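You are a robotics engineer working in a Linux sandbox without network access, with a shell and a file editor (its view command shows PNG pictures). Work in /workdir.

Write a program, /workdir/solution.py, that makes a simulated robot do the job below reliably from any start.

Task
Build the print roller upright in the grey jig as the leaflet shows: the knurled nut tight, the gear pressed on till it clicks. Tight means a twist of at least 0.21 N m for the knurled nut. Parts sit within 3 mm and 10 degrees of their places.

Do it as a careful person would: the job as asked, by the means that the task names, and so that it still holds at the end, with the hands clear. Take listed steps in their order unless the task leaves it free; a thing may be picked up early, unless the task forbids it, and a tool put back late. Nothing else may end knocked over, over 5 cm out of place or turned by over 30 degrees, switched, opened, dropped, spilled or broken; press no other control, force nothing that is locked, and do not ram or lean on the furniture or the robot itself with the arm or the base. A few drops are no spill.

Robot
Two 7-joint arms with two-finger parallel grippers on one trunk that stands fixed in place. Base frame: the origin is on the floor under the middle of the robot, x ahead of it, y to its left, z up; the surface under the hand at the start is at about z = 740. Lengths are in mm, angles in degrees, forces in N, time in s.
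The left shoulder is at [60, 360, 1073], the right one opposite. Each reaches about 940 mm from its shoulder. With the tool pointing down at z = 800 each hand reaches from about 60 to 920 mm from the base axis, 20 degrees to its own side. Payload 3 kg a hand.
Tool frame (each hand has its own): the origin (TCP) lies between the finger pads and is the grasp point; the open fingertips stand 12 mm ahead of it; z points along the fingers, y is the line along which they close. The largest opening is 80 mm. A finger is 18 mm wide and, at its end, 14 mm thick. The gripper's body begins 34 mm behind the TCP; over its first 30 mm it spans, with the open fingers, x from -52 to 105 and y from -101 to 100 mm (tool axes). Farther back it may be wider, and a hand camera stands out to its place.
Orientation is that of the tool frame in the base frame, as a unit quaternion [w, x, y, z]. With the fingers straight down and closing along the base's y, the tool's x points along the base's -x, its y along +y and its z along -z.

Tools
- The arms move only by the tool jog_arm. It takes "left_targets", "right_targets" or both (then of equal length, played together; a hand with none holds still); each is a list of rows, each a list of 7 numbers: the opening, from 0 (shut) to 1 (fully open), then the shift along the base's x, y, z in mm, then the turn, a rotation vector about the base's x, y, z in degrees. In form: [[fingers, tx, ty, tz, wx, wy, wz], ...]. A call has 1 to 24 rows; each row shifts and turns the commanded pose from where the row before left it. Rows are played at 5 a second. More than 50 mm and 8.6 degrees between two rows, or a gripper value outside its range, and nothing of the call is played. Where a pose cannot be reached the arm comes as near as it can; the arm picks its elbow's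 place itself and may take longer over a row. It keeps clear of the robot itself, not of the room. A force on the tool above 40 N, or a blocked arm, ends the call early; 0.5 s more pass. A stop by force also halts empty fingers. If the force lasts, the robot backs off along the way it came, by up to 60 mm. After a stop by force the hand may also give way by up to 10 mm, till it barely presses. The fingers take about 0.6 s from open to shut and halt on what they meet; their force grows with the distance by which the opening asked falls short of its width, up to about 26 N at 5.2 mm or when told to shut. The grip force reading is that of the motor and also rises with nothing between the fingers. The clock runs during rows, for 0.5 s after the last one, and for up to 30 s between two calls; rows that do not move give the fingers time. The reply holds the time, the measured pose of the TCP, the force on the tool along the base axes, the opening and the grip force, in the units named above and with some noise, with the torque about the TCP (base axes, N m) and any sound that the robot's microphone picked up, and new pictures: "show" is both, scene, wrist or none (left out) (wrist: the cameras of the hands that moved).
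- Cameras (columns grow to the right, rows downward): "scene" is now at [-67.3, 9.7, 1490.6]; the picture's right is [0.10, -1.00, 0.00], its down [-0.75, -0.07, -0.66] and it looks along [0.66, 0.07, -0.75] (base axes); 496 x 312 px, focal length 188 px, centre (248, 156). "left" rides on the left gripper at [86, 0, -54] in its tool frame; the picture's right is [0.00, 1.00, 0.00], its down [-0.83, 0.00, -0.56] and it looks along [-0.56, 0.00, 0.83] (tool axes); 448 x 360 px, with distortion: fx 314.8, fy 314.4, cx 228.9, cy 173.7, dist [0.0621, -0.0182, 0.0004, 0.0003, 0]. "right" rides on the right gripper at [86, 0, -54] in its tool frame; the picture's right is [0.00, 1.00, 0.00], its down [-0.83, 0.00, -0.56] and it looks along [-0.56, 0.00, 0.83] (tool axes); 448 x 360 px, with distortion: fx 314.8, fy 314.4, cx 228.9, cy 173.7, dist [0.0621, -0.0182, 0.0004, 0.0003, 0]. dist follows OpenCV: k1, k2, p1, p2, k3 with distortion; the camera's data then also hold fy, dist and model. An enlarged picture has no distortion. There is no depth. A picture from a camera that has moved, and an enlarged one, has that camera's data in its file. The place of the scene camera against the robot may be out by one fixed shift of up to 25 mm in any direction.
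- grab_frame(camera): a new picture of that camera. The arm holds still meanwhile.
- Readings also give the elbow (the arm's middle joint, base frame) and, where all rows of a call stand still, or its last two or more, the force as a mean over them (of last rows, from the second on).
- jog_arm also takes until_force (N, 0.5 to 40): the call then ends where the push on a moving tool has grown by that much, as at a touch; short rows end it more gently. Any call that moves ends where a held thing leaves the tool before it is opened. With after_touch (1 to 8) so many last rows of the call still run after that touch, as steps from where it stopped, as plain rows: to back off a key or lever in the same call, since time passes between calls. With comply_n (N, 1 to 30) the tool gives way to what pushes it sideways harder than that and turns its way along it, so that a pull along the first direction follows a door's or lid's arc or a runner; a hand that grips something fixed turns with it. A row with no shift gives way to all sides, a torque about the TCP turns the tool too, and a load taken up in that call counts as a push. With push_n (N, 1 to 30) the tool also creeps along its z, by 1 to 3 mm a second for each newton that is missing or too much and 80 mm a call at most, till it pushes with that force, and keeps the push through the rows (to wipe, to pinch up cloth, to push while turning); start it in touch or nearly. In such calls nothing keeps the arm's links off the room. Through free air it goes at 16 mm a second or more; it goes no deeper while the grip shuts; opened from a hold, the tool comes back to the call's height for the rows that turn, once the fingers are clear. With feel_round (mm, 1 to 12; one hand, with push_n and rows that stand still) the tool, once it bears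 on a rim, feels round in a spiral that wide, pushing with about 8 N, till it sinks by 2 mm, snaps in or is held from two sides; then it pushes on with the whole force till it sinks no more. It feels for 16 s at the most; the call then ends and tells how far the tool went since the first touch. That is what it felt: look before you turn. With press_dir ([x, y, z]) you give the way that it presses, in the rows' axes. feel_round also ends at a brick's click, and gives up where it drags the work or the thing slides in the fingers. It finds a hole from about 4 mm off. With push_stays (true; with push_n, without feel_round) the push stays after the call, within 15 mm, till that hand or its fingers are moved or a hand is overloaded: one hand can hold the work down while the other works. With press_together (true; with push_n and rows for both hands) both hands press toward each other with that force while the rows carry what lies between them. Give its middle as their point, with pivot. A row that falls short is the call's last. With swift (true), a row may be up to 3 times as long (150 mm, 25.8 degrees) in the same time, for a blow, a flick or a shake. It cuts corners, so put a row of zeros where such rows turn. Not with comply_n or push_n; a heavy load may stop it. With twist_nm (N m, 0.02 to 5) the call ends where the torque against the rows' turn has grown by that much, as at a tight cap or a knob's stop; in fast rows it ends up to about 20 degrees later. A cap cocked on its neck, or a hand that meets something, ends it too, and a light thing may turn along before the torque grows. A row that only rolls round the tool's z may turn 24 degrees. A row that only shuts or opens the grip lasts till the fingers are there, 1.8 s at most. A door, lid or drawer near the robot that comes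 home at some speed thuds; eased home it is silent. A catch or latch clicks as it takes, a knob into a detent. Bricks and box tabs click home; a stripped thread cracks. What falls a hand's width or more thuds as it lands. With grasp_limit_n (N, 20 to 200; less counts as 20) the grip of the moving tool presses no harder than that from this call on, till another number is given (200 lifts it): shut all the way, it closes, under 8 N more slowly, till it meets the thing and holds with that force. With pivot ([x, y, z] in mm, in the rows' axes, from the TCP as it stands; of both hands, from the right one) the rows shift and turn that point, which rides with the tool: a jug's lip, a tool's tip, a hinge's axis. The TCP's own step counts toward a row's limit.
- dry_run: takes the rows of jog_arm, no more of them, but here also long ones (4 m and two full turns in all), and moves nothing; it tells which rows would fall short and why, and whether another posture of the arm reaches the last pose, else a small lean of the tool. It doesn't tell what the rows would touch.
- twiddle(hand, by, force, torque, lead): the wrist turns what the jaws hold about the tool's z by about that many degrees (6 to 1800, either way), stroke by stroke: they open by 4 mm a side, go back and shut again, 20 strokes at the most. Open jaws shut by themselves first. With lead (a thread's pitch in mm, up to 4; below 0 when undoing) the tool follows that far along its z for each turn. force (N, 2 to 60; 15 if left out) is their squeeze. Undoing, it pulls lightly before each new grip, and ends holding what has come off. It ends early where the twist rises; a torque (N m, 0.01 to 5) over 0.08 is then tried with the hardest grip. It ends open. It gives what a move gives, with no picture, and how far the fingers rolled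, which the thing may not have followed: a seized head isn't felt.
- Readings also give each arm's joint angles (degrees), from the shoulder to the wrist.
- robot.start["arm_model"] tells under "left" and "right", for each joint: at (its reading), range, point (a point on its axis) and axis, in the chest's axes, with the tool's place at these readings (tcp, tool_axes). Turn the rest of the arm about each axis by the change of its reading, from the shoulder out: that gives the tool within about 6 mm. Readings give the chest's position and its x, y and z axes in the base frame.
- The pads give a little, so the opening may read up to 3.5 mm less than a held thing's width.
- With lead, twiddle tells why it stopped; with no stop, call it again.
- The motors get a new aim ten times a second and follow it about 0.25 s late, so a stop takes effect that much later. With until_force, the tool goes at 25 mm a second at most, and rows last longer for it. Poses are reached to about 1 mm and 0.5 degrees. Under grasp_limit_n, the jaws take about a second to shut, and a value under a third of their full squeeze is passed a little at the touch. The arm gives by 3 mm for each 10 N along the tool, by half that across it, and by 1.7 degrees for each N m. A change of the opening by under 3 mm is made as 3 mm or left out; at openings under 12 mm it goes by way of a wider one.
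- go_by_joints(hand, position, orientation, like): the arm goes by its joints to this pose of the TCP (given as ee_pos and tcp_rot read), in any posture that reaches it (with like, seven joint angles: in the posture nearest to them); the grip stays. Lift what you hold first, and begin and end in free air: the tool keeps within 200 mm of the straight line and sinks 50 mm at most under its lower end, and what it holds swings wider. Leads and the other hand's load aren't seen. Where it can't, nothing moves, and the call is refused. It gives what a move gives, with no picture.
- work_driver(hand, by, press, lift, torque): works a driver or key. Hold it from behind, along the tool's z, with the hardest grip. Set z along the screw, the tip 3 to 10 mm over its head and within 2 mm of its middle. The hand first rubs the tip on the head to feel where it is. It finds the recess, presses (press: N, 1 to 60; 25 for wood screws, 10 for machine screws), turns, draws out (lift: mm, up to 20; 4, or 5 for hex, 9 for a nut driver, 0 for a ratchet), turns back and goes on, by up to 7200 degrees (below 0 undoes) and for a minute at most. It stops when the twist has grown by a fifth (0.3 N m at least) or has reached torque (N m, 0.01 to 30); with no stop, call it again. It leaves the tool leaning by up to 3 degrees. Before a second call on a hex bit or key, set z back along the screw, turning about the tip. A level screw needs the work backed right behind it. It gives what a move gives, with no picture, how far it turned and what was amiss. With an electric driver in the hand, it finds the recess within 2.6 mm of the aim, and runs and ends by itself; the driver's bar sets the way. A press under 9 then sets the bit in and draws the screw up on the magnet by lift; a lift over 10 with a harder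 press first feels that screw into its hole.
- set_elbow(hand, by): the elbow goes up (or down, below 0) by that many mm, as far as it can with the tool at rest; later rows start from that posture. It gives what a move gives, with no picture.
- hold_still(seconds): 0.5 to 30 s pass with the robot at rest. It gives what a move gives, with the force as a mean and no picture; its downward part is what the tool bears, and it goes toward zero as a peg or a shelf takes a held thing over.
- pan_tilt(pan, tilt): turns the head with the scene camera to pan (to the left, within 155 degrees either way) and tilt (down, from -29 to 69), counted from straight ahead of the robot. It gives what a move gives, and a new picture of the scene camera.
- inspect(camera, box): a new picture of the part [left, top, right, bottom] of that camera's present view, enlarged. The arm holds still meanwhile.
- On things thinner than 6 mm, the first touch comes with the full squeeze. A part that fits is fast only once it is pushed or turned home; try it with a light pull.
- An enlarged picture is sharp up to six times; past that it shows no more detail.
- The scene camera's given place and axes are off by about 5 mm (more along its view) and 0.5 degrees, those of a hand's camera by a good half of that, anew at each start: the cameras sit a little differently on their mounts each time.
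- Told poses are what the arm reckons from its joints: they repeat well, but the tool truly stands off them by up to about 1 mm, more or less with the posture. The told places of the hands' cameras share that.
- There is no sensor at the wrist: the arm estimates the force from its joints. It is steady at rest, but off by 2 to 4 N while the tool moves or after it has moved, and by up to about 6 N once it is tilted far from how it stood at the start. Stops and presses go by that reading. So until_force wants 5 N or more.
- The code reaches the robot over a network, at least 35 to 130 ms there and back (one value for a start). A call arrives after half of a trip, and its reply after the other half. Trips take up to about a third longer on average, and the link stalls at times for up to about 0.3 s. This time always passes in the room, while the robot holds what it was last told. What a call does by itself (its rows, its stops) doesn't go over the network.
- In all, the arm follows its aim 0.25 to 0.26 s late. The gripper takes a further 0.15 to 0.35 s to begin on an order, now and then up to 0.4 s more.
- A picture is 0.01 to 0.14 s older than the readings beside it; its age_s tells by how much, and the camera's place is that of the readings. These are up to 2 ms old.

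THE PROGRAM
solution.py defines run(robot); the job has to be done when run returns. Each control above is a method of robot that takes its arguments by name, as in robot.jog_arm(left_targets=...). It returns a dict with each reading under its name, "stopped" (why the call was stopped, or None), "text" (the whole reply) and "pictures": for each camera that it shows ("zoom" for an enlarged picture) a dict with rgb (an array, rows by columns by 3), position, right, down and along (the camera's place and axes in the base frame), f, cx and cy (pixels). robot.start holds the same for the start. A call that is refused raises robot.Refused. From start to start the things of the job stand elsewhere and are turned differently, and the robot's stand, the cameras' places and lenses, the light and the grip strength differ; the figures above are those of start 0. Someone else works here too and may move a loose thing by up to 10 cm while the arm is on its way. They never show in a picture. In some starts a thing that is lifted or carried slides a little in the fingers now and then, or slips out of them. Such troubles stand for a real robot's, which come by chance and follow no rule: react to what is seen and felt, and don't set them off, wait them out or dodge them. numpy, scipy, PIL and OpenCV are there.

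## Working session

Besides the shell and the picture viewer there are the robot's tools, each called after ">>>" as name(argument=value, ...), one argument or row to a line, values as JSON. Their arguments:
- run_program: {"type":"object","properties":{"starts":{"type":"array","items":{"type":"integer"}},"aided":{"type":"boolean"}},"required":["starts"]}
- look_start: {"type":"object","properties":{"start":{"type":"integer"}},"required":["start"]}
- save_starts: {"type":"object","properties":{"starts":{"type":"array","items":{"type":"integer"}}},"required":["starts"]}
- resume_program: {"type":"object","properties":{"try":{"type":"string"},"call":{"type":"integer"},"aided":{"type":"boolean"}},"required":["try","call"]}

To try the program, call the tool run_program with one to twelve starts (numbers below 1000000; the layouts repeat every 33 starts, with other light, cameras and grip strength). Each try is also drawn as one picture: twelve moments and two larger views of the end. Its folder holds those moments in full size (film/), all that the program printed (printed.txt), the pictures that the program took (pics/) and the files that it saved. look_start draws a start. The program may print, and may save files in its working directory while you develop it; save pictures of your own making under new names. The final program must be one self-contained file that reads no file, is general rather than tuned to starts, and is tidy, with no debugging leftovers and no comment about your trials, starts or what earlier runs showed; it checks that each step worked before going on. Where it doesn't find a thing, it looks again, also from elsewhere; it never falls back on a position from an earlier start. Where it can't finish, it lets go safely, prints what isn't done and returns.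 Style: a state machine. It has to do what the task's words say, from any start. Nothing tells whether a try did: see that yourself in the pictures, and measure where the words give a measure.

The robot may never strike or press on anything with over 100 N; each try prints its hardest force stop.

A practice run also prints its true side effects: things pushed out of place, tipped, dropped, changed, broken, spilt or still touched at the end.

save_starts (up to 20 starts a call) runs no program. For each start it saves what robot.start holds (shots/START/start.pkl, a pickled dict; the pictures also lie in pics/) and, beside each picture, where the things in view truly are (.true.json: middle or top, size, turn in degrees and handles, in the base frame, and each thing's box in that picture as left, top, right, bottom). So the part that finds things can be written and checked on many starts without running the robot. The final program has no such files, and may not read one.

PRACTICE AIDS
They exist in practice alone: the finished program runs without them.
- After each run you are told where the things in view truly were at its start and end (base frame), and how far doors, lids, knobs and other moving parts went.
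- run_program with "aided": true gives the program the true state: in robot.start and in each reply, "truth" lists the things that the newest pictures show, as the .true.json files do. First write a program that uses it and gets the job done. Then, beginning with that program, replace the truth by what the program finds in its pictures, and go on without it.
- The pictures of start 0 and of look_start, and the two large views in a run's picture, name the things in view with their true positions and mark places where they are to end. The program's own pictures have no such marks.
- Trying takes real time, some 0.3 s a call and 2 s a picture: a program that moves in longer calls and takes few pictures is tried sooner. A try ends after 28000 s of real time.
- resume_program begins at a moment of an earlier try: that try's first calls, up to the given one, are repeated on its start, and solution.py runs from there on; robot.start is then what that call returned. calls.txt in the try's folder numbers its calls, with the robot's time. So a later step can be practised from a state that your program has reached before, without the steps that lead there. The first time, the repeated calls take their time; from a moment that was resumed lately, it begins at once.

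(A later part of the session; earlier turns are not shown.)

>>> save_starts(
  starts=[320,321,322,323,324,325,326,327,328,329,330,331,332,333,334,335,336,337,338,339],
)

```text
shots/320: start.pkl, pics/000_scene.true.json, pics/000_right.true.json, pics/000_left.true.json
shots/321: start.pkl, pics/000_scene.true.json, pics/000_right.true.json, pics/000_left.true.json
shots/322: start.pkl, pics/000_scene.true.json, pics/000_right.true.json, pics/000_left.true.json
shots/323: start.pkl, pics/000_scene.true.json, pics/000_right.true.json, pics/000_left.true.json
shots/324: start.pkl, pics/000_scene.true.json, pics/000_right.true.json, pics/000_left.true.json
shots/325: start.pkl, pics/000_scene.true.json, pics/000_right.true.json, pics/000_left.true.json
shots/326: start.pkl, pics/000_scene.true.json, pics/000_right.true.json, pics/000_left.true.json
shots/327: start.pkl, pics/000_scene.true.json, pics/000_right.true.json, pics/000_left.true.json
shots/328: start.pkl, pics/000_scene.true.json, pics/000_right.true.json, pics/000_left.true.json
shots/329: start.pkl, pics/000_scene.true.json, pics/000_right.true.json, pics/000_left.true.json
shots/330: start.pkl, pics/000_scene.true.json, pics/000_right.true.json, pics/000_left.true.json
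shots/331: start.pkl, pics/000_scene.true.json, pics/000_right.true.json, pics/000_left.true.json
shots/332: start.pkl, pics/000_scene.true.json, pics/000_right.true.json, pics/000_left.true.json
shots/333: start.pkl, pics/000_scene.true.json, pics/000_right.true.json, pics/000_left.true.json
shots/334: start.pkl, pics/000_scene.true.json, pics/000_right.true.json, pics/000_left.true.json
shots/335: start.pkl, pics/000_scene.true.json, pics/000_right.true.json, pics/000_left.true.json
shots/336: start.pkl, pics/000_scene.true.json, pics/000_right.true.json, pics/000_left.true.json
shots/337: start.pkl, pics/000_scene.true.json, pics/000_right.true.json, pics/000_left.true.json
shots/338: start.pkl, pics/000_scene.true.json, pics/000_right.true.json, pics/000_left.true.json
shots/339: start.pkl, pics/000_scene.true.json, pics/000_right.true.json, pics/000_left.true.json
```

>>> save_starts(
  starts=[340,341,342,343,344,345,346,347,348,349,350,351,352,353,354,355,356,357,358,359],
)

```text
shots/340: start.pkl, pics/000_scene.true.json, pics/000_right.true.json, pics/000_left.true.json
shots/341: start.pkl, pics/000_scene.true.json, pics/000_right.true.json, pics/000_left.true.json
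shots/342: start.pkl, pics/000_scene.true.json, pics/000_right.true.json, pics/000_left.true.json
shots/343: start.pkl, pics/000_scene.true.json, pics/000_right.true.json, pics/000_left.true.json
shots/344: start.pkl, pics/000_scene.true.json, pics/000_right.true.json, pics/000_left.true.json
shots/345: start.pkl, pics/000_scene.true.json, pics/000_right.true.json, pics/000_left.true.json
shots/346: start.pkl, pics/000_scene.true.json, pics/000_right.true.json, pics/000_left.true.json
shots/347: start.pkl, pics/000_scene.true.json, pics/000_right.true.json, pics/000_left.true.json
shots/348: start.pkl, pics/000_scene.true.json, pics/000_right.true.json, pics/000_left.true.json
shots/349: start.pkl, pics/000_scene.true.json, pics/000_right.true.json, pics/000_left.true.json
shots/350: start.pkl, pics/000_scene.true.json, pics/000_right.true.json, pics/000_left.true.json
shots/351: start.pkl, pics/000_scene.true.json, pics/000_right.true.json, pics/000_left.true.json
shots/352: start.pkl, pics/000_scene.true.json, pics/000_right.true.json, pics/000_left.true.json
shots/353: start.pkl, pics/000_scene.true.json, pics/000_right.true.json, pics/000_left.true.json
shots/354: start.pkl, pics/000_scene.true.json, pics/000_right.true.json, pics/000_left.true.json
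shots/355: start.pkl, pics/000_scene.true.json, pics/000_right.true.json, pics/000_left.true.json
shots/356: start.pkl, pics/000_scene.true.json, pics/000_right.true.json, pics/000_left.true.json
shots/357: start.pkl, pics/000_scene.true.json, pics/000_right.true.json, pics/000_left.true.json
shots/358: start.pkl, pics/000_scene.true.json, pics/000_right.true.json, pics/000_left.true.json
shots/359: start.pkl, pics/000_scene.true.json, pics/000_right.true.json, pics/000_left.true.json
```

>>> save_starts(
  starts=[360,361,362,363,364,365,366,367,368,369,370,371,372,373,374,375,376,377,378,379],
)

```text
shots/360: start.pkl, pics/000_scene.true.json, pics/000_right.true.json, pics/000_left.true.json
shots/361: start.pkl, pics/000_scene.true.json, pics/000_right.true.json, pics/000_left.true.json
shots/362: start.pkl, pics/000_scene.true.json, pics/000_right.true.json, pics/000_left.true.json
shots/363: start.pkl, pics/000_scene.true.json, pics/000_right.true.json, pics/000_left.true.json
shots/364: start.pkl, pics/000_scene.true.json, pics/000_right.true.json, pics/000_left.true.json
shots/365: start.pkl, pics/000_scene.true.json, pics/000_right.true.json, pics/000_left.true.json
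shots/366: start.pkl, pics/000_scene.true.json, pics/000_right.true.json, pics/000_left.true.json
shots/367: start.pkl, pics/000_scene.true.json, pics/000_right.true.json, pics/000_left.true.json
shots/368: start.pkl, pics/000_scene.true.json, pics/000_right.true.json, pics/000_left.true.json
shots/369: start.pkl, pics/000_scene.true.json, pics/000_right.true.json, pics/000_left.true.json
shots/370: start.pkl, pics/000_scene.true.json, pics/000_right.true.json, pics/000_left.true.json
shots/371: start.pkl, pics/000_scene.true.json, pics/000_right.true.json, pics/000_left.true.json
shots/372: start.pkl, pics/000_scene.true.json, pics/000_right.true.json, pics/000_left.true.json
shots/373: start.pkl, pics/000_scene.true.json, pics/000_right.true.json, pics/000_left.true.json
shots/374: start.pkl, pics/000_scene.true.json, pics/000_right.true.json, pics/000_left.true.json
shots/375: start.pkl, pics/000_scene.true.json, pics/000_right.true.json, pics/000_left.true.json
shots/376: start.pkl, pics/000_scene.true.json, pics/000_right.true.json, pics/000_left.true.json
shots/377: start.pkl, pics/000_scene.true.json, pics/000_right.true.json, pics/000_left.true.json
shots/378: start.pkl, pics/000_scene.true.json, pics/000_right.true.json, pics/000_left.true.json
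shots/379: start.pkl, pics/000_scene.true.json, pics/000_right.true.json, pics/000_left.true.json
```

>>> save_starts(
  starts=[380,381,382,383,384,385,386,387,388,389,390,391,392,393,394,395,415,420,448,453],
)

```text
shots/380: start.pkl, pics/000_scene.true.json, pics/000_right.true.json, pics/000_left.true.json
shots/381: start.pkl, pics/000_scene.true.json, pics/000_right.true.json, pics/000_left.true.json
shots/382: start.pkl, pics/000_scene.true.json, pics/000_right.true.json, pics/000_left.true.json
shots/383: start.pkl, pics/000_scene.true.json, pics/000_right.true.json, pics/000_left.true.json
shots/384: start.pkl, pics/000_scene.true.json, pics/000_right.true.json, pics/000_left.true.json
shots/385: start.pkl, pics/000_scene.true.json, pics/000_right.true.json, pics/000_left.true.json
shots/386: start.pkl, pics/000_scene.true.json, pics/000_right.true.json, pics/000_left.true.json
shots/387: start.pkl, pics/000_scene.true.json, pics/000_right.true.json, pics/000_left.true.json
shots/388: start.pkl, pics/000_scene.true.json, pics/000_right.true.json, pics/000_left.true.json
shots/389: start.pkl, pics/000_scene.true.json, pics/000_right.true.json, pics/000_left.true.json
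shots/390: start.pkl, pics/000_scene.true.json, pics/000_right.true.json, pics/000_left.true.json
shots/391: start.pkl, pics/000_scene.true.json, pics/000_right.true.json, pics/000_left.true.json
shots/392: start.pkl, pics/000_scene.true.json, pics/000_right.true.json, pics/000_left.true.json
shots/393: start.pkl, pics/000_scene.true.json, pics/000_right.true.json, pics/000_left.true.json
shots/394: start.pkl, pics/000_scene.true.json, pics/000_right.true.json, pics/000_left.true.json
shots/395: start.pkl, pics/000_scene.true.json, pics/000_right.true.json, pics/000_left.true.json
shots/415: start.pkl, pics/000_scene.true.json, pics/000_right.true.json, pics/000_left.true.json
shots/420: start.pkl, pics/000_scene.true.json, pics/000_right.true.json, pics/000_left.true.json
shots/448: start.pkl, pics/000_scene.true.json, pics/000_right.true.json, pics/000_left.true.json
shots/453: start.pkl, pics/000_scene.true.json, pics/000_right.true.json, pics/000_left.true.json
```

```bash
cd /workdir; grep -n -B2 -A3 refused runs/059_start206/log.txt | cut -c1-210 | head -24; grep -B3 -A6 "load [A-Za-z]* 0.4" runs/059_start209/log.txt | cut -c1-170 | head -24
```

```text
41-87 216s   inspect 2 [765.3 135.1 780.5] az-89.8 up[ 0.   0.  57.3] 1.0
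42-87 216s choose 2 read_print ('red ring', 'left', 'mount', -0.5, '[ 377.7 -103.8  757. ] az-122.8 up[-20.  -30.9 -43.9]') 10 2.1
43:87 216s !! refused go_by_joints it found no way there; nothing moved {'position': array([ 414.8, -250.2,  950. ]), 'like': array([  45.6,   45.3,   22.8,   69.8,  -18.6,   80. , -186.2])}
44:88 222s !! refused go_by_joints it found no way there; nothing moved {'position': array([ 414.8, -250.2,  950. ]), 'like': array([  45.6,   45.3,   22.8,   69.8,  -18.6,   80. , -186.2])}
45:89 224s !! refused go_by_joints it found no way there; nothing moved {'position': array([ 414.8, -250.2,  950. ]), 'like': array([  45.6,   45.3,   22.8,   69.8,  -18.6,   80. , -186.2])}
46:90 226s !! refused go_by_joints it found no way there; nothing moved {'position': array([ 414.8, -250.2,  950. ]), 'like': array([  45.6,   45.3,   22.8,   69.8,  -18.6,   80. , -186.2])}
47-91 227s choose 2 read_print ('red ring', 'left', 'mount', -0.5, '[ 377.7 -103.8  757. ] az-122.8 up[-20.  -30.9 -43.9]') 10 2.0
48-92 231s     travel left 2 [ 475.1 -218.4  950.3] [  45   45   13   66   -8   80 -170] [-1  0  1  0 -1  0  0] 0.1
49-94 232s    fallen read_print red ring 0.94 flat 0.96 [ 376.5 -105.6  750.5] az-33.4 up[-1.   0.4 57.3] fern 0.57 0.39 
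--
99-188 419s     feel 1.0 [624.9  78.7 756. ]
100-189 421s     grip 51.0 [-2.2  0.   5.9]
101:190 422s !! refused go_by_joints it found no way there; nothing moved {'position': array([ 765.4,  137.8, 1045.9]), 'like': array([ 5.9, 33. ,  4.4, 81. , 41.5, 65. , 81.9])}
102-193 428s     travel left 3 [765.5 137.5 966.5] [ 4 38  6 84 42 58 76] [0 0 0 0 0 0 0] 0.2
103-195 430s   load True 0.92 [-1.4  0.   5.1] [765.6 135.5 961.3] az-89.7 up[ 0.3 -0.2 57.3] 
104-198 437s     feel 0.7 [765.1 138.2 858.9]
--
110-210 458s     feel 0.4 [613.4 248.4 757.4]
111-211 460s     grip 34.3 [-6.6 -0.2 11.3]
112:212 462s !! refused go_by_joints it found no way there; nothing moved {'position': array([ 765.2,  138. , 1047.4]), 'like': array([ 5.9, 32.9,  4.4, 81.1, 41.5, 65. , 82.1])}
113-215 470s     travel left 3 [765.1 137.1 967.6] [ 4 37  6 84 42 58 76] [0 0 0 0 0 0 0] 0.5
114-217 472s   load True 0.85 [-6.4 -0.  11.2] [765.1 135.2 954.7] az-90.0 up[-0.3  0.1 57.3] 
115-219 478s     feel 1.2 [765.6 138.5 879.6]
367 899s     feel 1.0 [425.7 344.7 756.4]
368 901s     grip 42.8 [-0.2  0.5 10.8]
371 908s     travel left 3 [764.7 233.9 965.7] [ 11  35  -2  82   0  61 -89] [0 0 0 0 0 0 0] 0.3
373 909s   load True 0.4 [ 8.5 -0.5  5.3] [765.3 242.7 960.8] az87.7 up[ 0.3  4.2 57.1] 
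375 912s     jog_arm {'until_force': 8} {'stopped': 'stopped in row 3 (left hand): touch'} [765.2, 225.4, 945.7] [-0.2, -0.9, -0.4] [0.1, 0.03, 0.27]
376 913s     jog_arm {'until_force': 8} {'stopped': 'stopped in row 3 (left hand): touch'} [765.2, 225.7, 945.7] [-1.2, 0.1, 0.0] [0.15, 0.05, 0.2]
376 913s     feel 20.6 [765.2 225.7 945.7]
378 915s     travel left 2 [765.  225.7 960.5] [ 14  36  -3  81  -3  62 -83] [0 0 0 0 0 0 0] 0.1
380 916s   load True 0.49 [ 1.1 -0.1 10.3] [765.1 227.5 950.3] az97.1 up[-1.5 -7.4 56.8] 
382 920s     feel 2.6 [765.9 233.5 933.4]
385 925s     travel left 2 [765.  214.4 964.8] [ 21  47   0  65 -36  85 -59] [0 0 0 0 0 0 0] 0.1
387 926s   inspect 11 [765.1 234.8 922.2] az90.8 up[ 0.   0.  57.3] 0.97
388 928s     travel left 2 [764.9 234.4 967.4] [  6  35   5  82  -3  62 -78] [ 0  0  1  0 -1  0  0] 0.1
391 935s     jog_arm {'until_force': 22} {'stopped': 'stopped in row 14 (left hand): touch', 'heard': 'snap'} [766.3, 234.6, 939.1] [2.2, -0.5, 2.9] [0.16, 0.17, 0.32]
395 940s     travel left 2 [765.4 214.8 965.1] [ 21  47   0  65 -36  84 -59] [0 0 0 0 0 0 0] 0.1
```

```bash
cd /workdir && wc -l src/*.py && cat mk.sh && cat src/a_base.py src/b_view.py src/c_find.py
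```

```text
   74 src/a_base.py
  157 src/b_view.py
   14 src/c_find.py
  322 src/d_things.py
  103 src/e_body.py
  183 src/f_arm.py
  567 src/g_job.py
 1420 total
#!/bin/bash
cd /workdir; cat src/*.py > solution.py; [ "$1" = final ] || cat dev/wrap.py >> solution.py; python -c "import ast;ast.parse(open('solution.py').read())"; wc -l solution.py
"""Builds the print roller upright in its jig: spindle, discs, rings and spacers, knurled nut, drive gear."""
import itertools
from dataclasses import dataclass
from functools import cache

import cv2
import numpy as np
from numpy.linalg import inv, norm
from scipy.optimize import least_squares
from scipy.spatial.transform import Rotation

TABLE = 740.0
X, Y, Z = np.eye(3)


# ---------------------------------------------------------------- geometry (mm and degrees; frames are 4 x 4)

def turn(axis, degrees=1.0):
    """Rotation matrix for the rotation vector axis * degrees."""
    return Rotation.from_rotvec(np.multiply(axis, degrees), degrees=True).as_matrix()


def pose(place=(0, 0, 0), axes=np.eye(3)):
    frame = np.zeros(np.shape(place)[:-1] + (4, 4))
    frame[..., :3, :3], frame[..., :3, 3], frame[..., 3, 3] = axes, place, 1
    return frame


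def shifted(frame, by):
    """The frame moved along the base's axes."""
    return pose(by) @ frame


def yawed(frame, degrees):
    """The frame turned about the vertical through its origin."""
    return pose(frame[:3, 3], turn(Z, degrees) @ frame[:3, :3])


def nudged(frame, by):
    """The frame moved along (by[:3]) and turned about (by[3:]) its own axes."""
    by = np.asarray(by, float)
    return frame @ pose(by[..., :3], turn(by[..., 3:]))


def step_between(start, end):
    """The shift and the rotation vector, in the base's axes, that lead from one frame to another."""
    spin = Rotation.from_matrix(end[..., :3, :3] @ np.swapaxes(start[..., :3, :3], -1, -2))
    return np.concatenate([end[..., :3, 3] - start[..., :3, 3], spin.as_rotvec(degrees=True)], axis=-1)


def apply(frames, points):
    """Points given in a frame, or in each of several frames, in the base's axes."""
    moved = np.reshape(points, (-1, 3)) @ np.swapaxes(frames[..., :3, :3], -1, -2) + frames[..., None, :3, 3]
    return moved.reshape(frames.shape[:-2] + np.shape(points))


def unit(vectors):
    return vectors / np.maximum(norm(vectors, axis=-1, keepdims=True), 1e-9)


def wrap(degrees, period=360.0):
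    return (degrees + period / 2) % period - period / 2


def heading(vector):
    return np.degrees(np.arctan2(vector[1], vector[0]))


def span(reach, step):
    return np.arange(-reach, reach + 1e-6, step)


def grid(*axes):
    return np.stack(np.meshgrid(*axes, indexing="ij"), axis=-1).reshape(-1, len(axes))


# ---------------------------------------------------------------- outlines and their fit to pictures
# An outline is an array (n, 2, 3) of short edge pieces: a point, and a second one just along the edge.

def line(start, end, count=10):
    start, end = np.array(start, float), np.array(end, float)
    points = start + np.linspace(0.12, 0.88, count)[:, None] * (end - start)
    return np.stack([points, points + 0.1 * unit(end - start)], axis=1)


def polygon(corners, count=10):
    return np.concatenate([line(a, b, count) for a, b in zip(corners, np.roll(corners, -1, axis=0))])


def square(side, height=0.0, count=8):
    return polygon([(x * side / 2, y * side / 2, height) for x, y in ((1, -1), (1, 1), (-1, 1), (-1, -1))], count)


def circle(diameter, height=0.0, count=48):
    angles = np.linspace(0, 2 * np.pi, count, endpoint=False)[:, None] + [0, 0.002]
    return np.stack([diameter / 2 * np.cos(angles), diameter / 2 * np.sin(angles), 0 * angles + height], axis=-1)


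class View:
    """A picture and the frame of its camera (x to the right, y down, z along the view)."""

    def __init__(self, picture, camera, fingers_hide=True):
        self.fingers_hide = fingers_hide
        self.image = cv2.GaussianBlur(np.asarray(picture["rgb"], np.float32), (0, 0), 0.8)
        self.size = np.array(self.image.shape[1::-1])
        self.axes, self.place = camera[:3, :3].T, camera[:3, 3]
        self.focal = np.array([picture["f"], picture.get("fy") or picture["f"]])
        self.centre = np.array([picture["cx"], picture["cy"]]) - 0.5
        self.radial = np.zeros(2) if picture.get("dist") is None else picture["dist"][:2]

    def depth(self, points):
        return np.maximum((points - self.place) @ self.axes[2], 1.0)

    def project(self, points):
        flat = (points - self.place) @ self.axes[:2].T / self.depth(points)[..., None]
        spread = np.minimum((flat ** 2).sum(-1, keepdims=True), 1.5)
        return flat * (1 + self.radial[0] * spread + self.radial[1] * spread ** 2) * self.focal + self.centre

    def holds(self, pixels):
        """Whether pixels lie in the picture, and not in its lower corners, which the open fingers cover."""
        sight = (pixels - self.centre) / self.focal
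        covered = (abs(sight[..., 0]) > 0.36) & (sight[..., 1] > 0.27) & self.fingers_hide
        return ((pixels > 2) & (pixels < self.size - 3)).all(-1) & ~covered

    def shows(self, points):
        return self.holds(self.project(points))

    def sample(self, pixels):
        places = pixels.astype(np.float32).reshape(len(pixels), -1, 2)
        colours = cv2.remap(self.image, places, None, cv2.INTER_CUBIC, borderMode=cv2.BORDER_REPLICATE)
        return colours.reshape(*pixels.shape[:-1], 3).clip(0)

    def colour(self, points):
        return np.median(self.sample(self.project(points)), axis=0)

    def at_height(self, point, height):
        """Where the line of sight through a point has the given height."""
        return self.place + (point - self.place) * (height - self.place[2]) / (point[..., 2:] - self.place[2])

    def crossings(self, outline):
        """Pixels of an outline, the directions across it (to its right) and the pixels per mm there."""
        pixels = self.project(outline)
        along = unit(pixels[..., 1, :] - pixels[..., 0, :])
        return pixels[..., 0, :], along[..., ::-1] * [-1, 1], self.focal[0] / self.depth(outline[..., 0, :])

    def contrast(self, outline, gap, sign=0):
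        """How clearly (up to 1) the colour changes over `gap` mm to each side of an outline's pieces."""
        pixels, across, scale = self.crossings(outline)
        step = across * (gap * scale)[..., None]
        left, right = self.sample(pixels - step), self.sample(pixels + step)
        clarity = np.tanh(6 * colour_step(right - left, sign) / (40 + (left + right).mean(-1)))
        return clarity * self.holds(pixels)

    def nearest_edges(self, outline, reach, sign):
        """For each piece the best edge within `reach` mm: its pixel, its normal per mm, and a weight."""
        pixels, across, scale = self.crossings(outline)
        reach = max(reach * np.median(scale), 2.0)
        offsets = np.arange(-np.ceil(reach) - 1, np.ceil(reach) + 1.1, 0.5)
        rays = pixels[:, None] + across[:, None] * offsets[:, None]
        profile = sum(self.sample(rays + side * across[:, None, ::-1] * [1, -1]) for side in (-1.5, 0, 1.5)) / 3
        slope = colour_step(profile[:, 2:] - profile[:, :-2], sign).clip(0)
        before, here, after, offsets = slope[:, :-2], slope[:, 1:-1], slope[:, 2:], offsets[2:-2]
        merit = (here >= before) * (here >= after) * np.sqrt(here) * np.exp(-(offsets / reach) ** 2)
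        best = np.arange(len(pixels)), merit.argmax(1)
        bend = (before - 2 * here + after)[best] - 1e-6
        offset = offsets[best[1]] + 0.25 * ((before - after)[best] / bend).clip(-1, 1)
        weight = (here[best] / 5).clip(0, 1) * (merit[best] > 0) * self.holds(pixels)
        return pixels + across * offset[:, None], across / scale[:, None], weight


def colour_step(change, sign):
    """Size of a change in colour; with a sign, only the change in brightness in that sense."""
    return sign * change.mean(-1) if sign else np.sqrt((change ** 2).mean(-1))


def search(views, outline, frame, nudges, gap, sign=0):
    """Of the frame's nudged variants, the one that puts an outline on the clearest edges, and its score."""
    frames = nudged(frame, nudges)
    trials = apply(frames, outline)
    scores = sum(view.contrast(trials, gap, sign).mean(1) for view in views)
    return frames[scores.argmax()], scores.max()


def settle(views, outline, frame, spread, reaches=(2, 1.2, 0.7, 0.5), sign=0, slack=0.25):
    """Nudges a frame, each way by about its `spread` at most, until an outline lies on edges in the views.

    Returns the frame and the share of the outline's visible pieces that lie within `slack` of an edge."""
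    nudge = np.zeros(6)
    for reach in reaches:
        placed = apply(nudged(frame, nudge * spread), outline)
        edges = [view.nearest_edges(placed, reach, sign) for view in views]
        weights = np.concatenate([weight for _, _, weight in edges])

        def misses(trial):
            points = apply(nudged(frame, trial * spread), outline[:, 0])
            return np.concatenate([((view.project(points) - pixels) * normals).sum(1)
                                   for view, (pixels, normals, _) in zip(views, edges)])

        nudge = least_squares(lambda trial: np.r_[misses(trial) * weights * 5 / reach, trial],
                              nudge, loss="cauchy", max_nfev=12).x
    pixel = np.concatenate([view.depth(placed[:, 0]) / view.focal[0] for view in views])
    shown = sum(view.shows(placed[:, 0]).sum() for view in views)
    on_edge = (abs(misses(nudge)) < slack + 0.5 * pixel) & (weights > 0.3)
    return nudged(frame, nudge * spread), on_edge.sum() / max(shown, len(outline) / 2)


class TopView:
    """The directions of the edges in a picture, laid out flat on the table at one cell per mm."""

    def __init__(self, view, reach=360):
        self.view = view
        self.corner = view.at_height(view.place + view.axes[2], TABLE) - [reach, reach, 0]
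        cells = np.arange(2 * reach)
        points = (self.corner + grid(cells, cells, [0])).reshape(2 * reach, 2 * reach, 3)
        shade = cv2.GaussianBlur(np.log(view.sample(view.project(points)) + 25), (0, 0), 1.5)
        slope = cv2.Sobel(shade, -1, 0, 1) + 1j * cv2.Sobel(shade, -1, 1, 0)
        strongest = cv2.dilate((abs(slope) ** 2).sum(-1), np.ones((5, 5)))
        edges = (slope ** 2).sum(-1) / (strongest + 0.04) * view.shows(points)
        self.edges = np.float32(edges.real), np.float32(edges.imag)

    def matches(self, outline, least):
        """Scores (up to 1) and shifts along the table with which a level outline lies on edges."""
        eye, height = self.view.place, outline[0, 0, 2]
        cells = np.rint(outline[:, 0, :2] * (eye[2] - TABLE) / (eye[2] - height)).astype(int)
        half = abs(cells).max()
        stencil = np.zeros((2 * half + 1,) * 2, np.complex64)
        np.add.at(stencil, tuple(cells.T + half), -(unit(outline[:, 1] - outline[:, 0]) @ [1, 1j, 0]) ** 2)
        score = sum(cv2.filter2D(edges, -1, part / len(cells), borderType=cv2.BORDER_CONSTANT)
                    for edges, part in zip(self.edges, (stencil.real, stencil.imag)))
        peaks = np.argwhere((score > least) & (score == cv2.dilate(score, np.ones((25, 25)))))
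        return [(score[x, y], self.view.at_height(self.corner + [x, y, 0], height) * [1, 1, 0]) for x, y in peaks]


CAMERA_MOUNT = pose((86, 0, -54), turn(Y, -34.2) @ turn(Z, 90))


def true_mount(picture):
    """Where a hand camera really sits on its tool, from the seams of the open fingers' pads in its picture."""
    view = View(picture, CAMERA_MOUNT, fingers_hide=False)
    seam = np.concatenate([line((8.8, 49.4, -5.6), (8.8, 49.4, 10)), line((-8.8, 48.1, -5.6), (8.8, 48.1, -5.6))])
    seams = np.concatenate([seam, seam[:, ::-1] * [1, -1, 1]])
    seams = apply(inv(CAMERA_MOUNT), seams)
    seen, _ = search([view], seams, CAMERA_MOUNT, grid(span(7, 1), span(7, 1), span(10, 2), 0, 0, 0), 1.0, sign=1)
    seen, share = settle([view], seams, seen, (5, 5, 5, 0, 0, 0), (1.5, 1, 0.5), sign=1)
    return CAMERA_MOUNT @ inv(seen) @ CAMERA_MOUNT if share > 0.6 else None
```

```bash
cd /workdir && cat src/d_things.py
```

```text
# ---------------------------------------------------------------- the things of the job
# A solid is (frame, half sizes, rounding): a box whose footprint is widened by `rounding` all round.

def box(low, high):
    return pose(np.add(low, high) / 2), np.subtract(high, low) / 2, 0.0


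def drum(diameter, low, high):
    return pose((0, 0, (low + high) / 2)), np.array([0, 0, (high - low) / 2]), diameter / 2


def placed(frame, solids):
    return [(frame @ own, half, rounding) for own, half, rounding in solids]


def half_height(frame, half, rounding):
    return abs(frame[2, :3]) @ half + norm(frame[2, :2]) * rounding


@dataclass(frozen=True, eq=False)
class Kind:
    name: str
    width: float            # between the fingers
    height: float           # of its frame over what it lies on
    period: float           # the turn after which it looks the same; 0 if it is round
    outline: np.ndarray     # its edges as seen from above, in its frame
    sketch: np.ndarray      # a rough, level outline to search for
    solids: list
    proof: float            # the share of its outline that has to be seen
    tint: tuple = ((-9, 9),) * 3    # bounds of its brightness, redness and blueness against the table
    rests: tuple = ((0, 0),)    # by how much it may lie raised and pitched


@dataclass(eq=False)
class Thing:
    kind: Kind
    frame: np.ndarray
    read: bool = False      # whether its print was read, so that its frame's z is known to be its upper side

    @property
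    def place(self):
        return self.frame[:3, 3]

    @property
    def tilt(self):
        return heading((self.frame[2, 2], norm(self.frame[:2, 2])))

    @property
    def depth(self):
        """How far it reaches below its middle."""
        return max(self.place[2] - frame[2, 3] + half_height(frame, *size) for frame, *size in self.solids)

    @property
    def solids(self):
        return placed(self.frame, self.kind.solids)


def part(name, width, thickness, period, rim, hole, proof, tint):
    """A kind of flat part with a hole. Its frame lies in its middle; its outline has the top face on its left."""
    half = thickness / 2
    rounds = circle(width, count=64), circle(2 * norm(hole[:, 0], axis=1).mean(), count=32)
    outline, sketch = (np.concatenate([outer, inner[:, ::-1]]) + half * Z for outer, inner in ((rim, hole), rounds))
    return Kind(name, width, half, period, outline, sketch, [drum(width + 1, -half, half)], proof, tint)


def teeth(count, root, tip):
    corners = ((-0.34, root), (-0.16, tip), (0.16, tip), (0.34, root))
    return polygon([turn(Z, (tooth + share) * 360 / count) @ X * radius
                    for tooth in range(count) for share, radius in corners], 1)


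def flanks(start, end, count):
    """A line and its mirror image across the x-z plane."""
    return np.concatenate([line(start, end, count) * [1, side, 1] for side in (1, -1)])


def rung(x, half_width, height, count=6):
    return line((x, -half_width, height), (x, half_width, height), count)


DISC = part("bearer disc", 52.8, 8, 90, circle(52.8), square(14.8), 0.72, ((-0.6, 1.5), (-0.2, 0.2), (-0.25, 0.25)))
RED = part("red ring", 51.5, 20, 90, circle(51.5), square(14.8), 0.65, ((-1.2, 0.6), (0.45, 1.5), (-0.4, 0.2)))
BLUE = part("blue ring", 51.5, 20, 90, circle(51.5), square(14.8), 0.65, ((-1.2, 0.6), (-0.9, -0.1), (0.25, 0.9)))
SPACER = part("white spacer", 36, 9, 0, circle(36), circle(20.8), 0.7, ((0.0, 1.5), (-0.2, 0.2), (-0.25, 0.25)))
NUT = part("knurled nut", 31.5, 12, 0, circle(31.5), circle(10.4), 0.55, ((-1.0, 0.8), (0.0, 0.45), (-1.6, -0.4)))
GEAR = part("gear", 43.5, 11, 18, teeth(20, 18, 22), circle(7.7, count=24), 0.45,
            ((-2.0, -0.25), (-0.2, 0.2), (-0.2, 0.25)))
PARTS, RINGS = [DISC, RED, BLUE, SPACER, NUT, GEAR], [RED, BLUE]
LEVEL = 5           # the tilt up to which a part lies flat
FLIP = pose(axes=turn(X, 180))

# The strokes of a fern on a ring's rim as the leaflet shows it: x, y, x, y, ... in fifths of a mm, y downward.
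FERN = ((6, 69, 19, 58), (10, 37, 21, 58, 42, 72, 60, 50, 68, 25), (16, 32, 26, 51, 42, 62), (28, 30, 36, 44, 48, 54),
        (38, 24, 44, 37, 55, 45), (47, 19, 52, 30, 60, 36), (54, 17, 58, 26, 64, 30), (62, 22, 79, 8))

# The spindle's frame lies in its middle, with x toward its tip. It rests in its cradle, or aslant on the table.
SPINDLE = Kind("spindle", 14, 29, 360,
               np.concatenate([flanks((-64, 7, 7), (60, 7, 7), 24), flanks((52, 7, 7), (58, 4.7, 4.7), 3),
                               flanks((-87, 6, 6), (-70, 6, 6), 5), flanks((74, 3.5, 0), (87, 3.5, 0), 5),
                               rung(52, 7, 7), rung(58, 4.7, 4.7), rung(-87, 6, 6), rung(-90, 4.5, 4.5),
                               *(circle(28, x, 24)[7:18] @ turn(Y, -90) for x in (-68, -64))]),
               np.concatenate([flanks((-70, 7, 3), (60, 7, 3), 24), flanks((-90, 6, 3), (-70, 6, 3), 8),
                               flanks((58, 4, 3), (90, 4, 3), 6), rung(-90, 6, 3, 8), rung(54, 7, 3),
                               rung(-69, 14, 3, 10), rung(-63, 14, 3, 10)]),
               [box((-90, -7, -7), (90, 7, 7)), box((-68, -14, -14), (-64, 14, 14))],
               0.68, rests=((0, 0), (-19, 3.4)))

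# The jig's frame lies on top of its socket.
JIG = Kind("jig", 40, 30, 90, np.concatenate([square(40, 0, 8), square(12.5, -1, 12)]),
           np.concatenate([square(40, 0, 12), square(13.5, 0, 6)]),
           [box((-45, -45, -30), (45, 45, -21)), box((-20, -20, -30), (20, 20, 0))], 0.65)
FOOT, COLLAR, TIP = -20, 6, 160     # heights on the standing spindle, over the jig's frame
LEAD, THREAD = 1.5, 9.0             # the pitch of its thread, and the way that the nut goes on it
CRADLE = [box((-58, -19, -29), (50, 19, -23)),      # in the frame of the spindle that lies in it
          box((-56, -17, -29), (-44, 17, 3)), box((36, -17, -29), (48, 17, 3))]
OTHER_WORK = [box((165, -95, -30), (800, 62, -6)), box((295, -150, -30), (800, 150, 40))]      # behind the jig

# The leaflet's frame lies in the middle of its lower edge. It leans back, and the wall is right behind it.
SHEET = pose(axes=turn(X, 62))
LEAFLET_OUTLINE = apply(SHEET, np.concatenate([*(line((x, 0, 0), (x - 70, 0, 0), 4) for x in range(210, -210, -70)),
                                               line((-210, 0, 0), (-210, 160, 0), 16)]))
LEAFLET = placed(SHEET, [box((-214, 0, -60), (214, 302, 3))]) + [box((-214, 50, 0), (214, 200, 90))]
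WALL = [box((-2000, 205, -740), (2000, 400, 1500))]

TABLE_TOP = [box((-2000, -2000, 0), (2000, 2000, TABLE - 12))]
TRUNK = [box((-200, -140, 0), (60, 140, 1600)),
         *placed(pose((60, -360, 0)), [drum(180, 0, 980)]), *placed(pose((60, 360, 0)), [drum(180, 0, 980)])]

BUILD = [SPINDLE, DISC, RED, SPACER, BLUE, SPACER, RED, SPACER, BLUE, DISC, NUT, GEAR]      # as the leaflet shows


def edges_in_view(view, kind, frame, rough=False):
    """The edges of a thing that face the camera, in its frame."""
    if kind not in PARTS:
        return kind.outline
    outline, eye, radius = kind.sketch if rough else kind.outline, apply(inv(frame), view.place), kind.width / 2
    near, far = (outline * [1, 1, np.copysign(1, side * eye[2])] for side in (1, -1))
    facing = (np.cross(near[:, 1] - near[:, 0], Z) * (eye - near[:, 0])).sum(1) > 0
    reach, steepness = norm(near[:, 0, :2], axis=1), abs(eye[2]) / norm(eye[:2])
    wall, see_through = facing & (reach > 0.7 * radius), facing & (steepness * reach > 1.5 * kind.height)
    edges = [near[wall | (steepness > 0.2)], far[wall | see_through]]
    if steepness < 1.5:
        side = line((radius, 0, -kind.height), (radius, 0, kind.height), round(kind.height * 0.6))
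        edges += [side @ turn(Z, -heading(eye) + sense * np.degrees(np.arccos(radius / norm(eye[:2]))))
                  for sense in (1, -1)]
    return np.concatenate(edges)


def tinted(view, kind, frame):
    """The share of a thing's upper side that has, against the table around it, the colour of its kind."""
    colours = view.sample(view.project(apply(frame, circle(0.75 * kind.width, kind.height * frame[2, 2])[:, 0])))
    table = view.colour(frame[:3, 3] + circle(kind.width + 40)[:, 0])
    red, green, blue = np.log((colours + 5) / (table + 5)).T
    tints, (low, high) = np.transpose([(red + green + blue) / 3, red - green, blue - green]), np.transpose(kind.tint)
    return ((low < tints) & (tints < high)).all(1).mean()


def has_face(view, kind, frame):
    """Whether the face around a part's hole has the colour of its kind, and is lighter than the hole."""
    face, hole = (view.colour(apply(frame, circle(size, kind.height)[:, 0])) for size in (0.75 * kind.width, 3))
    return tinted(view, kind, frame) > 0.45 and np.log((face + 5) / (hole + 5)).mean() > 0


def measure(view, kind, frame):
    """The exact frame of a thing that shows within some mm of a frame, and the share of its outline seen there."""
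    yaws = span(kind.period / 2, kind.period / 16) if kind in PARTS and kind.period else span(4, 1)
    nudges = grid(span(6, 1.2), span(6, 1.2), 0, 0, 0, yaws if kind.period else 0)
    fits = []
    for rise, pitch in kind.rests:
        height = TABLE + kind.height + rise
        fit = pose(view.at_height(frame[:3, 3], height), turn(Z, heading(frame[:, 0])) @ turn(Y, pitch))
        fit, _ = search([view], kind.outline, fit, nudges, 1.2)
        fit, share = settle([view], kind.outline, fit, (3, 3, 0.3, 0, 0, 5 * bool(kind.period)))
        fits.append((pose(view.at_height(fit[:3, 3], height), fit[:3, :3]), share))
    return max(fits, key=lambda fit: fit[1])


def find(top_view, kind):
    """The frames of the things of a kind that a picture shows, the clearest first."""
    view = top_view.view
    yaws = [0] if kind in PARTS else np.arange(-kind.period / 2, kind.period / 2, 5)
    matches = [(score, shifted(frame, shift))
               for frame in (pose((0, 0, TABLE + kind.height), turn(Z, yaw)) for yaw in yaws)
               for score, shift in top_view.matches(apply(frame, kind.sketch), 0.35 if kind in PARTS else 0.48)]
    frames = [frame for _, frame in sorted(matches, key=lambda match: -match[0])]
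    frames = [frame for frame in frames if has_face(view, kind, frame)] if kind in PARTS else frames[:3]
    fits = sorted((measure(view, kind, frame) for frame in frames), key=lambda fit: -fit[1])
    return [frame for frame, share in fits
            if share > kind.proof and view.shows(apply(frame, kind.outline[:, 0])).mean() > 0.75]


def measure_fallen(view, kind, frame):
    """As `measure`, for a thing that may lean on something or stand on its edge."""
    def resting(fit, leeway):
        lowest = TABLE + Thing(kind, fit).depth
        return pose(view.at_height(fit[:3, 3], np.clip(fit[2, 3], lowest, lowest + leeway)), fit[:3, :3])

    turns = (span(4, 2), span(4, 2), 0) if kind in PARTS else (span(3, 3), span(0.6, 0.6), span(0.6, 0.6))
    for step in (3, 3, 1.5, 0.8):
        nudges = grid(span(2, 1), span(2, 1), span(2, 1), *turns) * step
        frame, _ = search([view], edges_in_view(view, kind, frame, rough=True), frame, nudges, 0.7 * step)
        frame = resting(frame, 0 if kind in PARTS else 10)
    if kind in PARTS and kind.period:
        nudges = grid(0, 0, 0, 0, 0, span(kind.period / 2, kind.period / 24))
        frame, _ = search([view], edges_in_view(view, kind, frame), frame, nudges, 0.6)
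    for reaches in ((2, 1.2), (1.2, 0.7, 0.5)):
        spread = (8, 8, 8, 3, 3, 3 * bool(kind.period))
        frame, share = settle([view], edges_in_view(view, kind, frame), frame, spread, reaches)
    return resting(frame, 40), share


def suspects(top_view, kind):
    """Rough frames, the likeliest first, in which a picture may show a fallen thing of a kind."""
    view, matches, frames = top_view.view, [], []
    middle = view.at_height(view.place + view.axes[2], TABLE + 18)
    for yaw, pitch in grid(range(0, 360, 15), (15, 35, 50, 62, 72)) if kind in PARTS else grid(range(0, 360, 4), 3):
        frame, centred = pose(middle, turn(Z, yaw) @ turn(Y, pitch)), middle * [-1, -1, 0]
        outline = view.at_height(apply(frame, edges_in_view(view, kind, frame, rough=True)), middle[2]) + centred
        matches += [(score, shifted(frame, centred + shift)) for score, shift in top_view.matches(outline, 0.28)]
    for _, frame in sorted(matches, key=lambda match: -match[0]):
        if all(norm(frame[:3, 3] - other[:3, 3]) > 15 for other in frames):
            frames.append(frame)
    return [frame for frame in frames if tinted(view, kind, frame) > 0.12]


def measure_again(view, thing):
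    """A thing as a close view shows it; None if it isn't there any more."""
    flat, fallen = measure(view, thing.kind, thing.frame), measure_fallen(view, thing.kind, thing.frame)
    frame, share = flat if flat[1] > max(0.6, fallen[1] - 0.2) else fallen
    upward = thing.frame[:3, 2] if thing.kind in (*RINGS, NUT) else Z      # the others fit either way up
    if frame[:3, 2] @ upward <= -0.2:
        frame = frame @ FLIP
    return Thing(thing.kind, frame, thing.read) if share > 0.6 else None


def fern_match(view, frame):
    """How well (up to 1) a ring's rim shows a fern that is the right way up in the ring's frame."""
    rim = turn(Z, heading(apply(inv(frame), view.place)) + np.degrees(span(32, 0.2)[:, None] / 25.9)) @ X * 25.9
    unrolled = view.sample(view.project(apply(frame, rim - span(10, 0.2)[:, None, None] * Z))).max(-1)
    fern = cv2.polylines(np.ones((82, 86), np.float32), [np.int32(xy).reshape(-1, 2) for xy in FERN], False, 0, 3)
    return cv2.matchTemplate(unrolled, cv2.GaussianBlur(fern, (0, 0), 1.5), cv2.TM_CCOEFF_NORMED).max()


def find_leaflet(views, jig):
    """The frame of the leaflet, which stands to the left of the jig, from its lower and its near edge."""
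    fits = []
    for yaw in span(12, 3):
        frame = pose((jig[0, 3], jig[1, 3] + 220, TABLE), turn(Z, yaw))
        frame, _ = search(views, LEAFLET_OUTLINE, frame, grid(span(240, 8), span(120, 8), 0, 0, 0, 0), 8, sign=1)
        nudges = grid(span(16, 2), span(16, 2), 0, 0, 0, span(3, 0.6))
        fits.append(search(views, LEAFLET_OUTLINE, frame, nudges, 2.5, sign=1))
    frame, score = max(fits, key=lambda fit: fit[1])
    return frame if score > 0.6 else None


class Bench:
    """What is known of the work place."""

    def __init__(self):
        self.things = []        # the loose ones
        self.jig = self.leaflet = self.cradle = None
        self.built = 0          # how many steps of BUILD are done
        self.toward = 90        # the way the fingers point at the roller, which has to be square to it

    def of_kind(self, kind):
        return [thing for thing in self.things if thing.kind is kind]

    def alike(self, thing):
        return [known for known in self.of_kind(thing.kind) if norm(known.place - thing.place) < 20]

    def forget(self, thing):
        self.things = [known for known in self.things if known not in self.alike(thing)]

    def missing(self):
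        needed = BUILD[self.built:]
        return [kind for kind in dict.fromkeys(needed) if len(self.of_kind(kind)) < needed.count(kind)]

    def notice(self, view):
        """Takes in the loose things that a picture shows lying flat, unless more is known of them already."""
        top_view = TopView(view)
        for kind in PARTS + [SPINDLE] * (SPINDLE in self.missing()):
            frames = [frame for frame in find(top_view, kind) if not self.hides(view.place, frame[:3, 3])]
            for thing in (Thing(kind, frame) for frame in frames[:BUILD[self.built:].count(kind)]):
                if not any(known.read or known.tilt > LEVEL for known in self.alike(thing)):
                    self.forget(thing)
                    self.things.append(thing)
        if self.cradle is None and self.of_kind(SPINDLE):
            self.cradle = self.of_kind(SPINDLE)[0].frame

    def explains(self, view, place):
        """Whether what a picture shows at a place is something that is known."""
        sight = np.insert(view.at_height(place, TABLE + np.arange(0, 40, 4)[:, None]), 3, 0, axis=1)
        known = placed(self.jig, OTHER_WORK) + [solid for thing in self.things for solid in thing.solids]
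        return self.hides(view.place, place) or gaps(known, sight).min() <= 0

    def hides(self, eye, place):
        """Whether the line of sight to a place ends on the leaflet, with its drawings of parts, or on the roller."""
        sight = np.insert(np.linspace(eye, place, 60), 3, 0, axis=1)
        return gaps(placed(self.leaflet, LEAFLET) + self.roller(self.built), sight).min() <= 0

    def seat(self, step):
        """The frame in which the thing of a step ends."""
        if step == 0:
            return nudged(self.jig, (0, 0, (FOOT + TIP) / 2, 0, -90, 0))
        kind = BUILD[step]
        top = TIP - 4 if kind is GEAR else COLLAR + sum(2 * below.height for below in BUILD[1:step + 1])
        return nudged(self.jig, (0, 0, top - kind.height, 0, 0, 90 if kind in (NUT, GEAR) else self.toward))

    def roller(self, built):
        """The solids of the roller after so many steps."""
        return [solid for step in range(built) for solid in placed(self.seat(step), BUILD[step].solids)]

    def solids(self, without=(), built=None):
        """All that the arms keep clear of. Until the leaflet is found, that is all below its top."""
        if self.leaflet is None:
            return TRUNK + [box((200, -2000, 0), (2000, 2000, 1015)), box((-2000, 520, 0), (2000, 900, 2000))]
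        return (TRUNK + TABLE_TOP + self.roller(built or self.built) + placed(self.jig, JIG.solids + OTHER_WORK)
                + ([] if self.cradle is None else placed(self.cradle, CRADLE))
                + placed(self.leaflet, LEAFLET) + placed(pose(self.leaflet[:3, 3]), WALL)
                + [solid for thing in self.things if thing not in without for solid in thing.solids])
```

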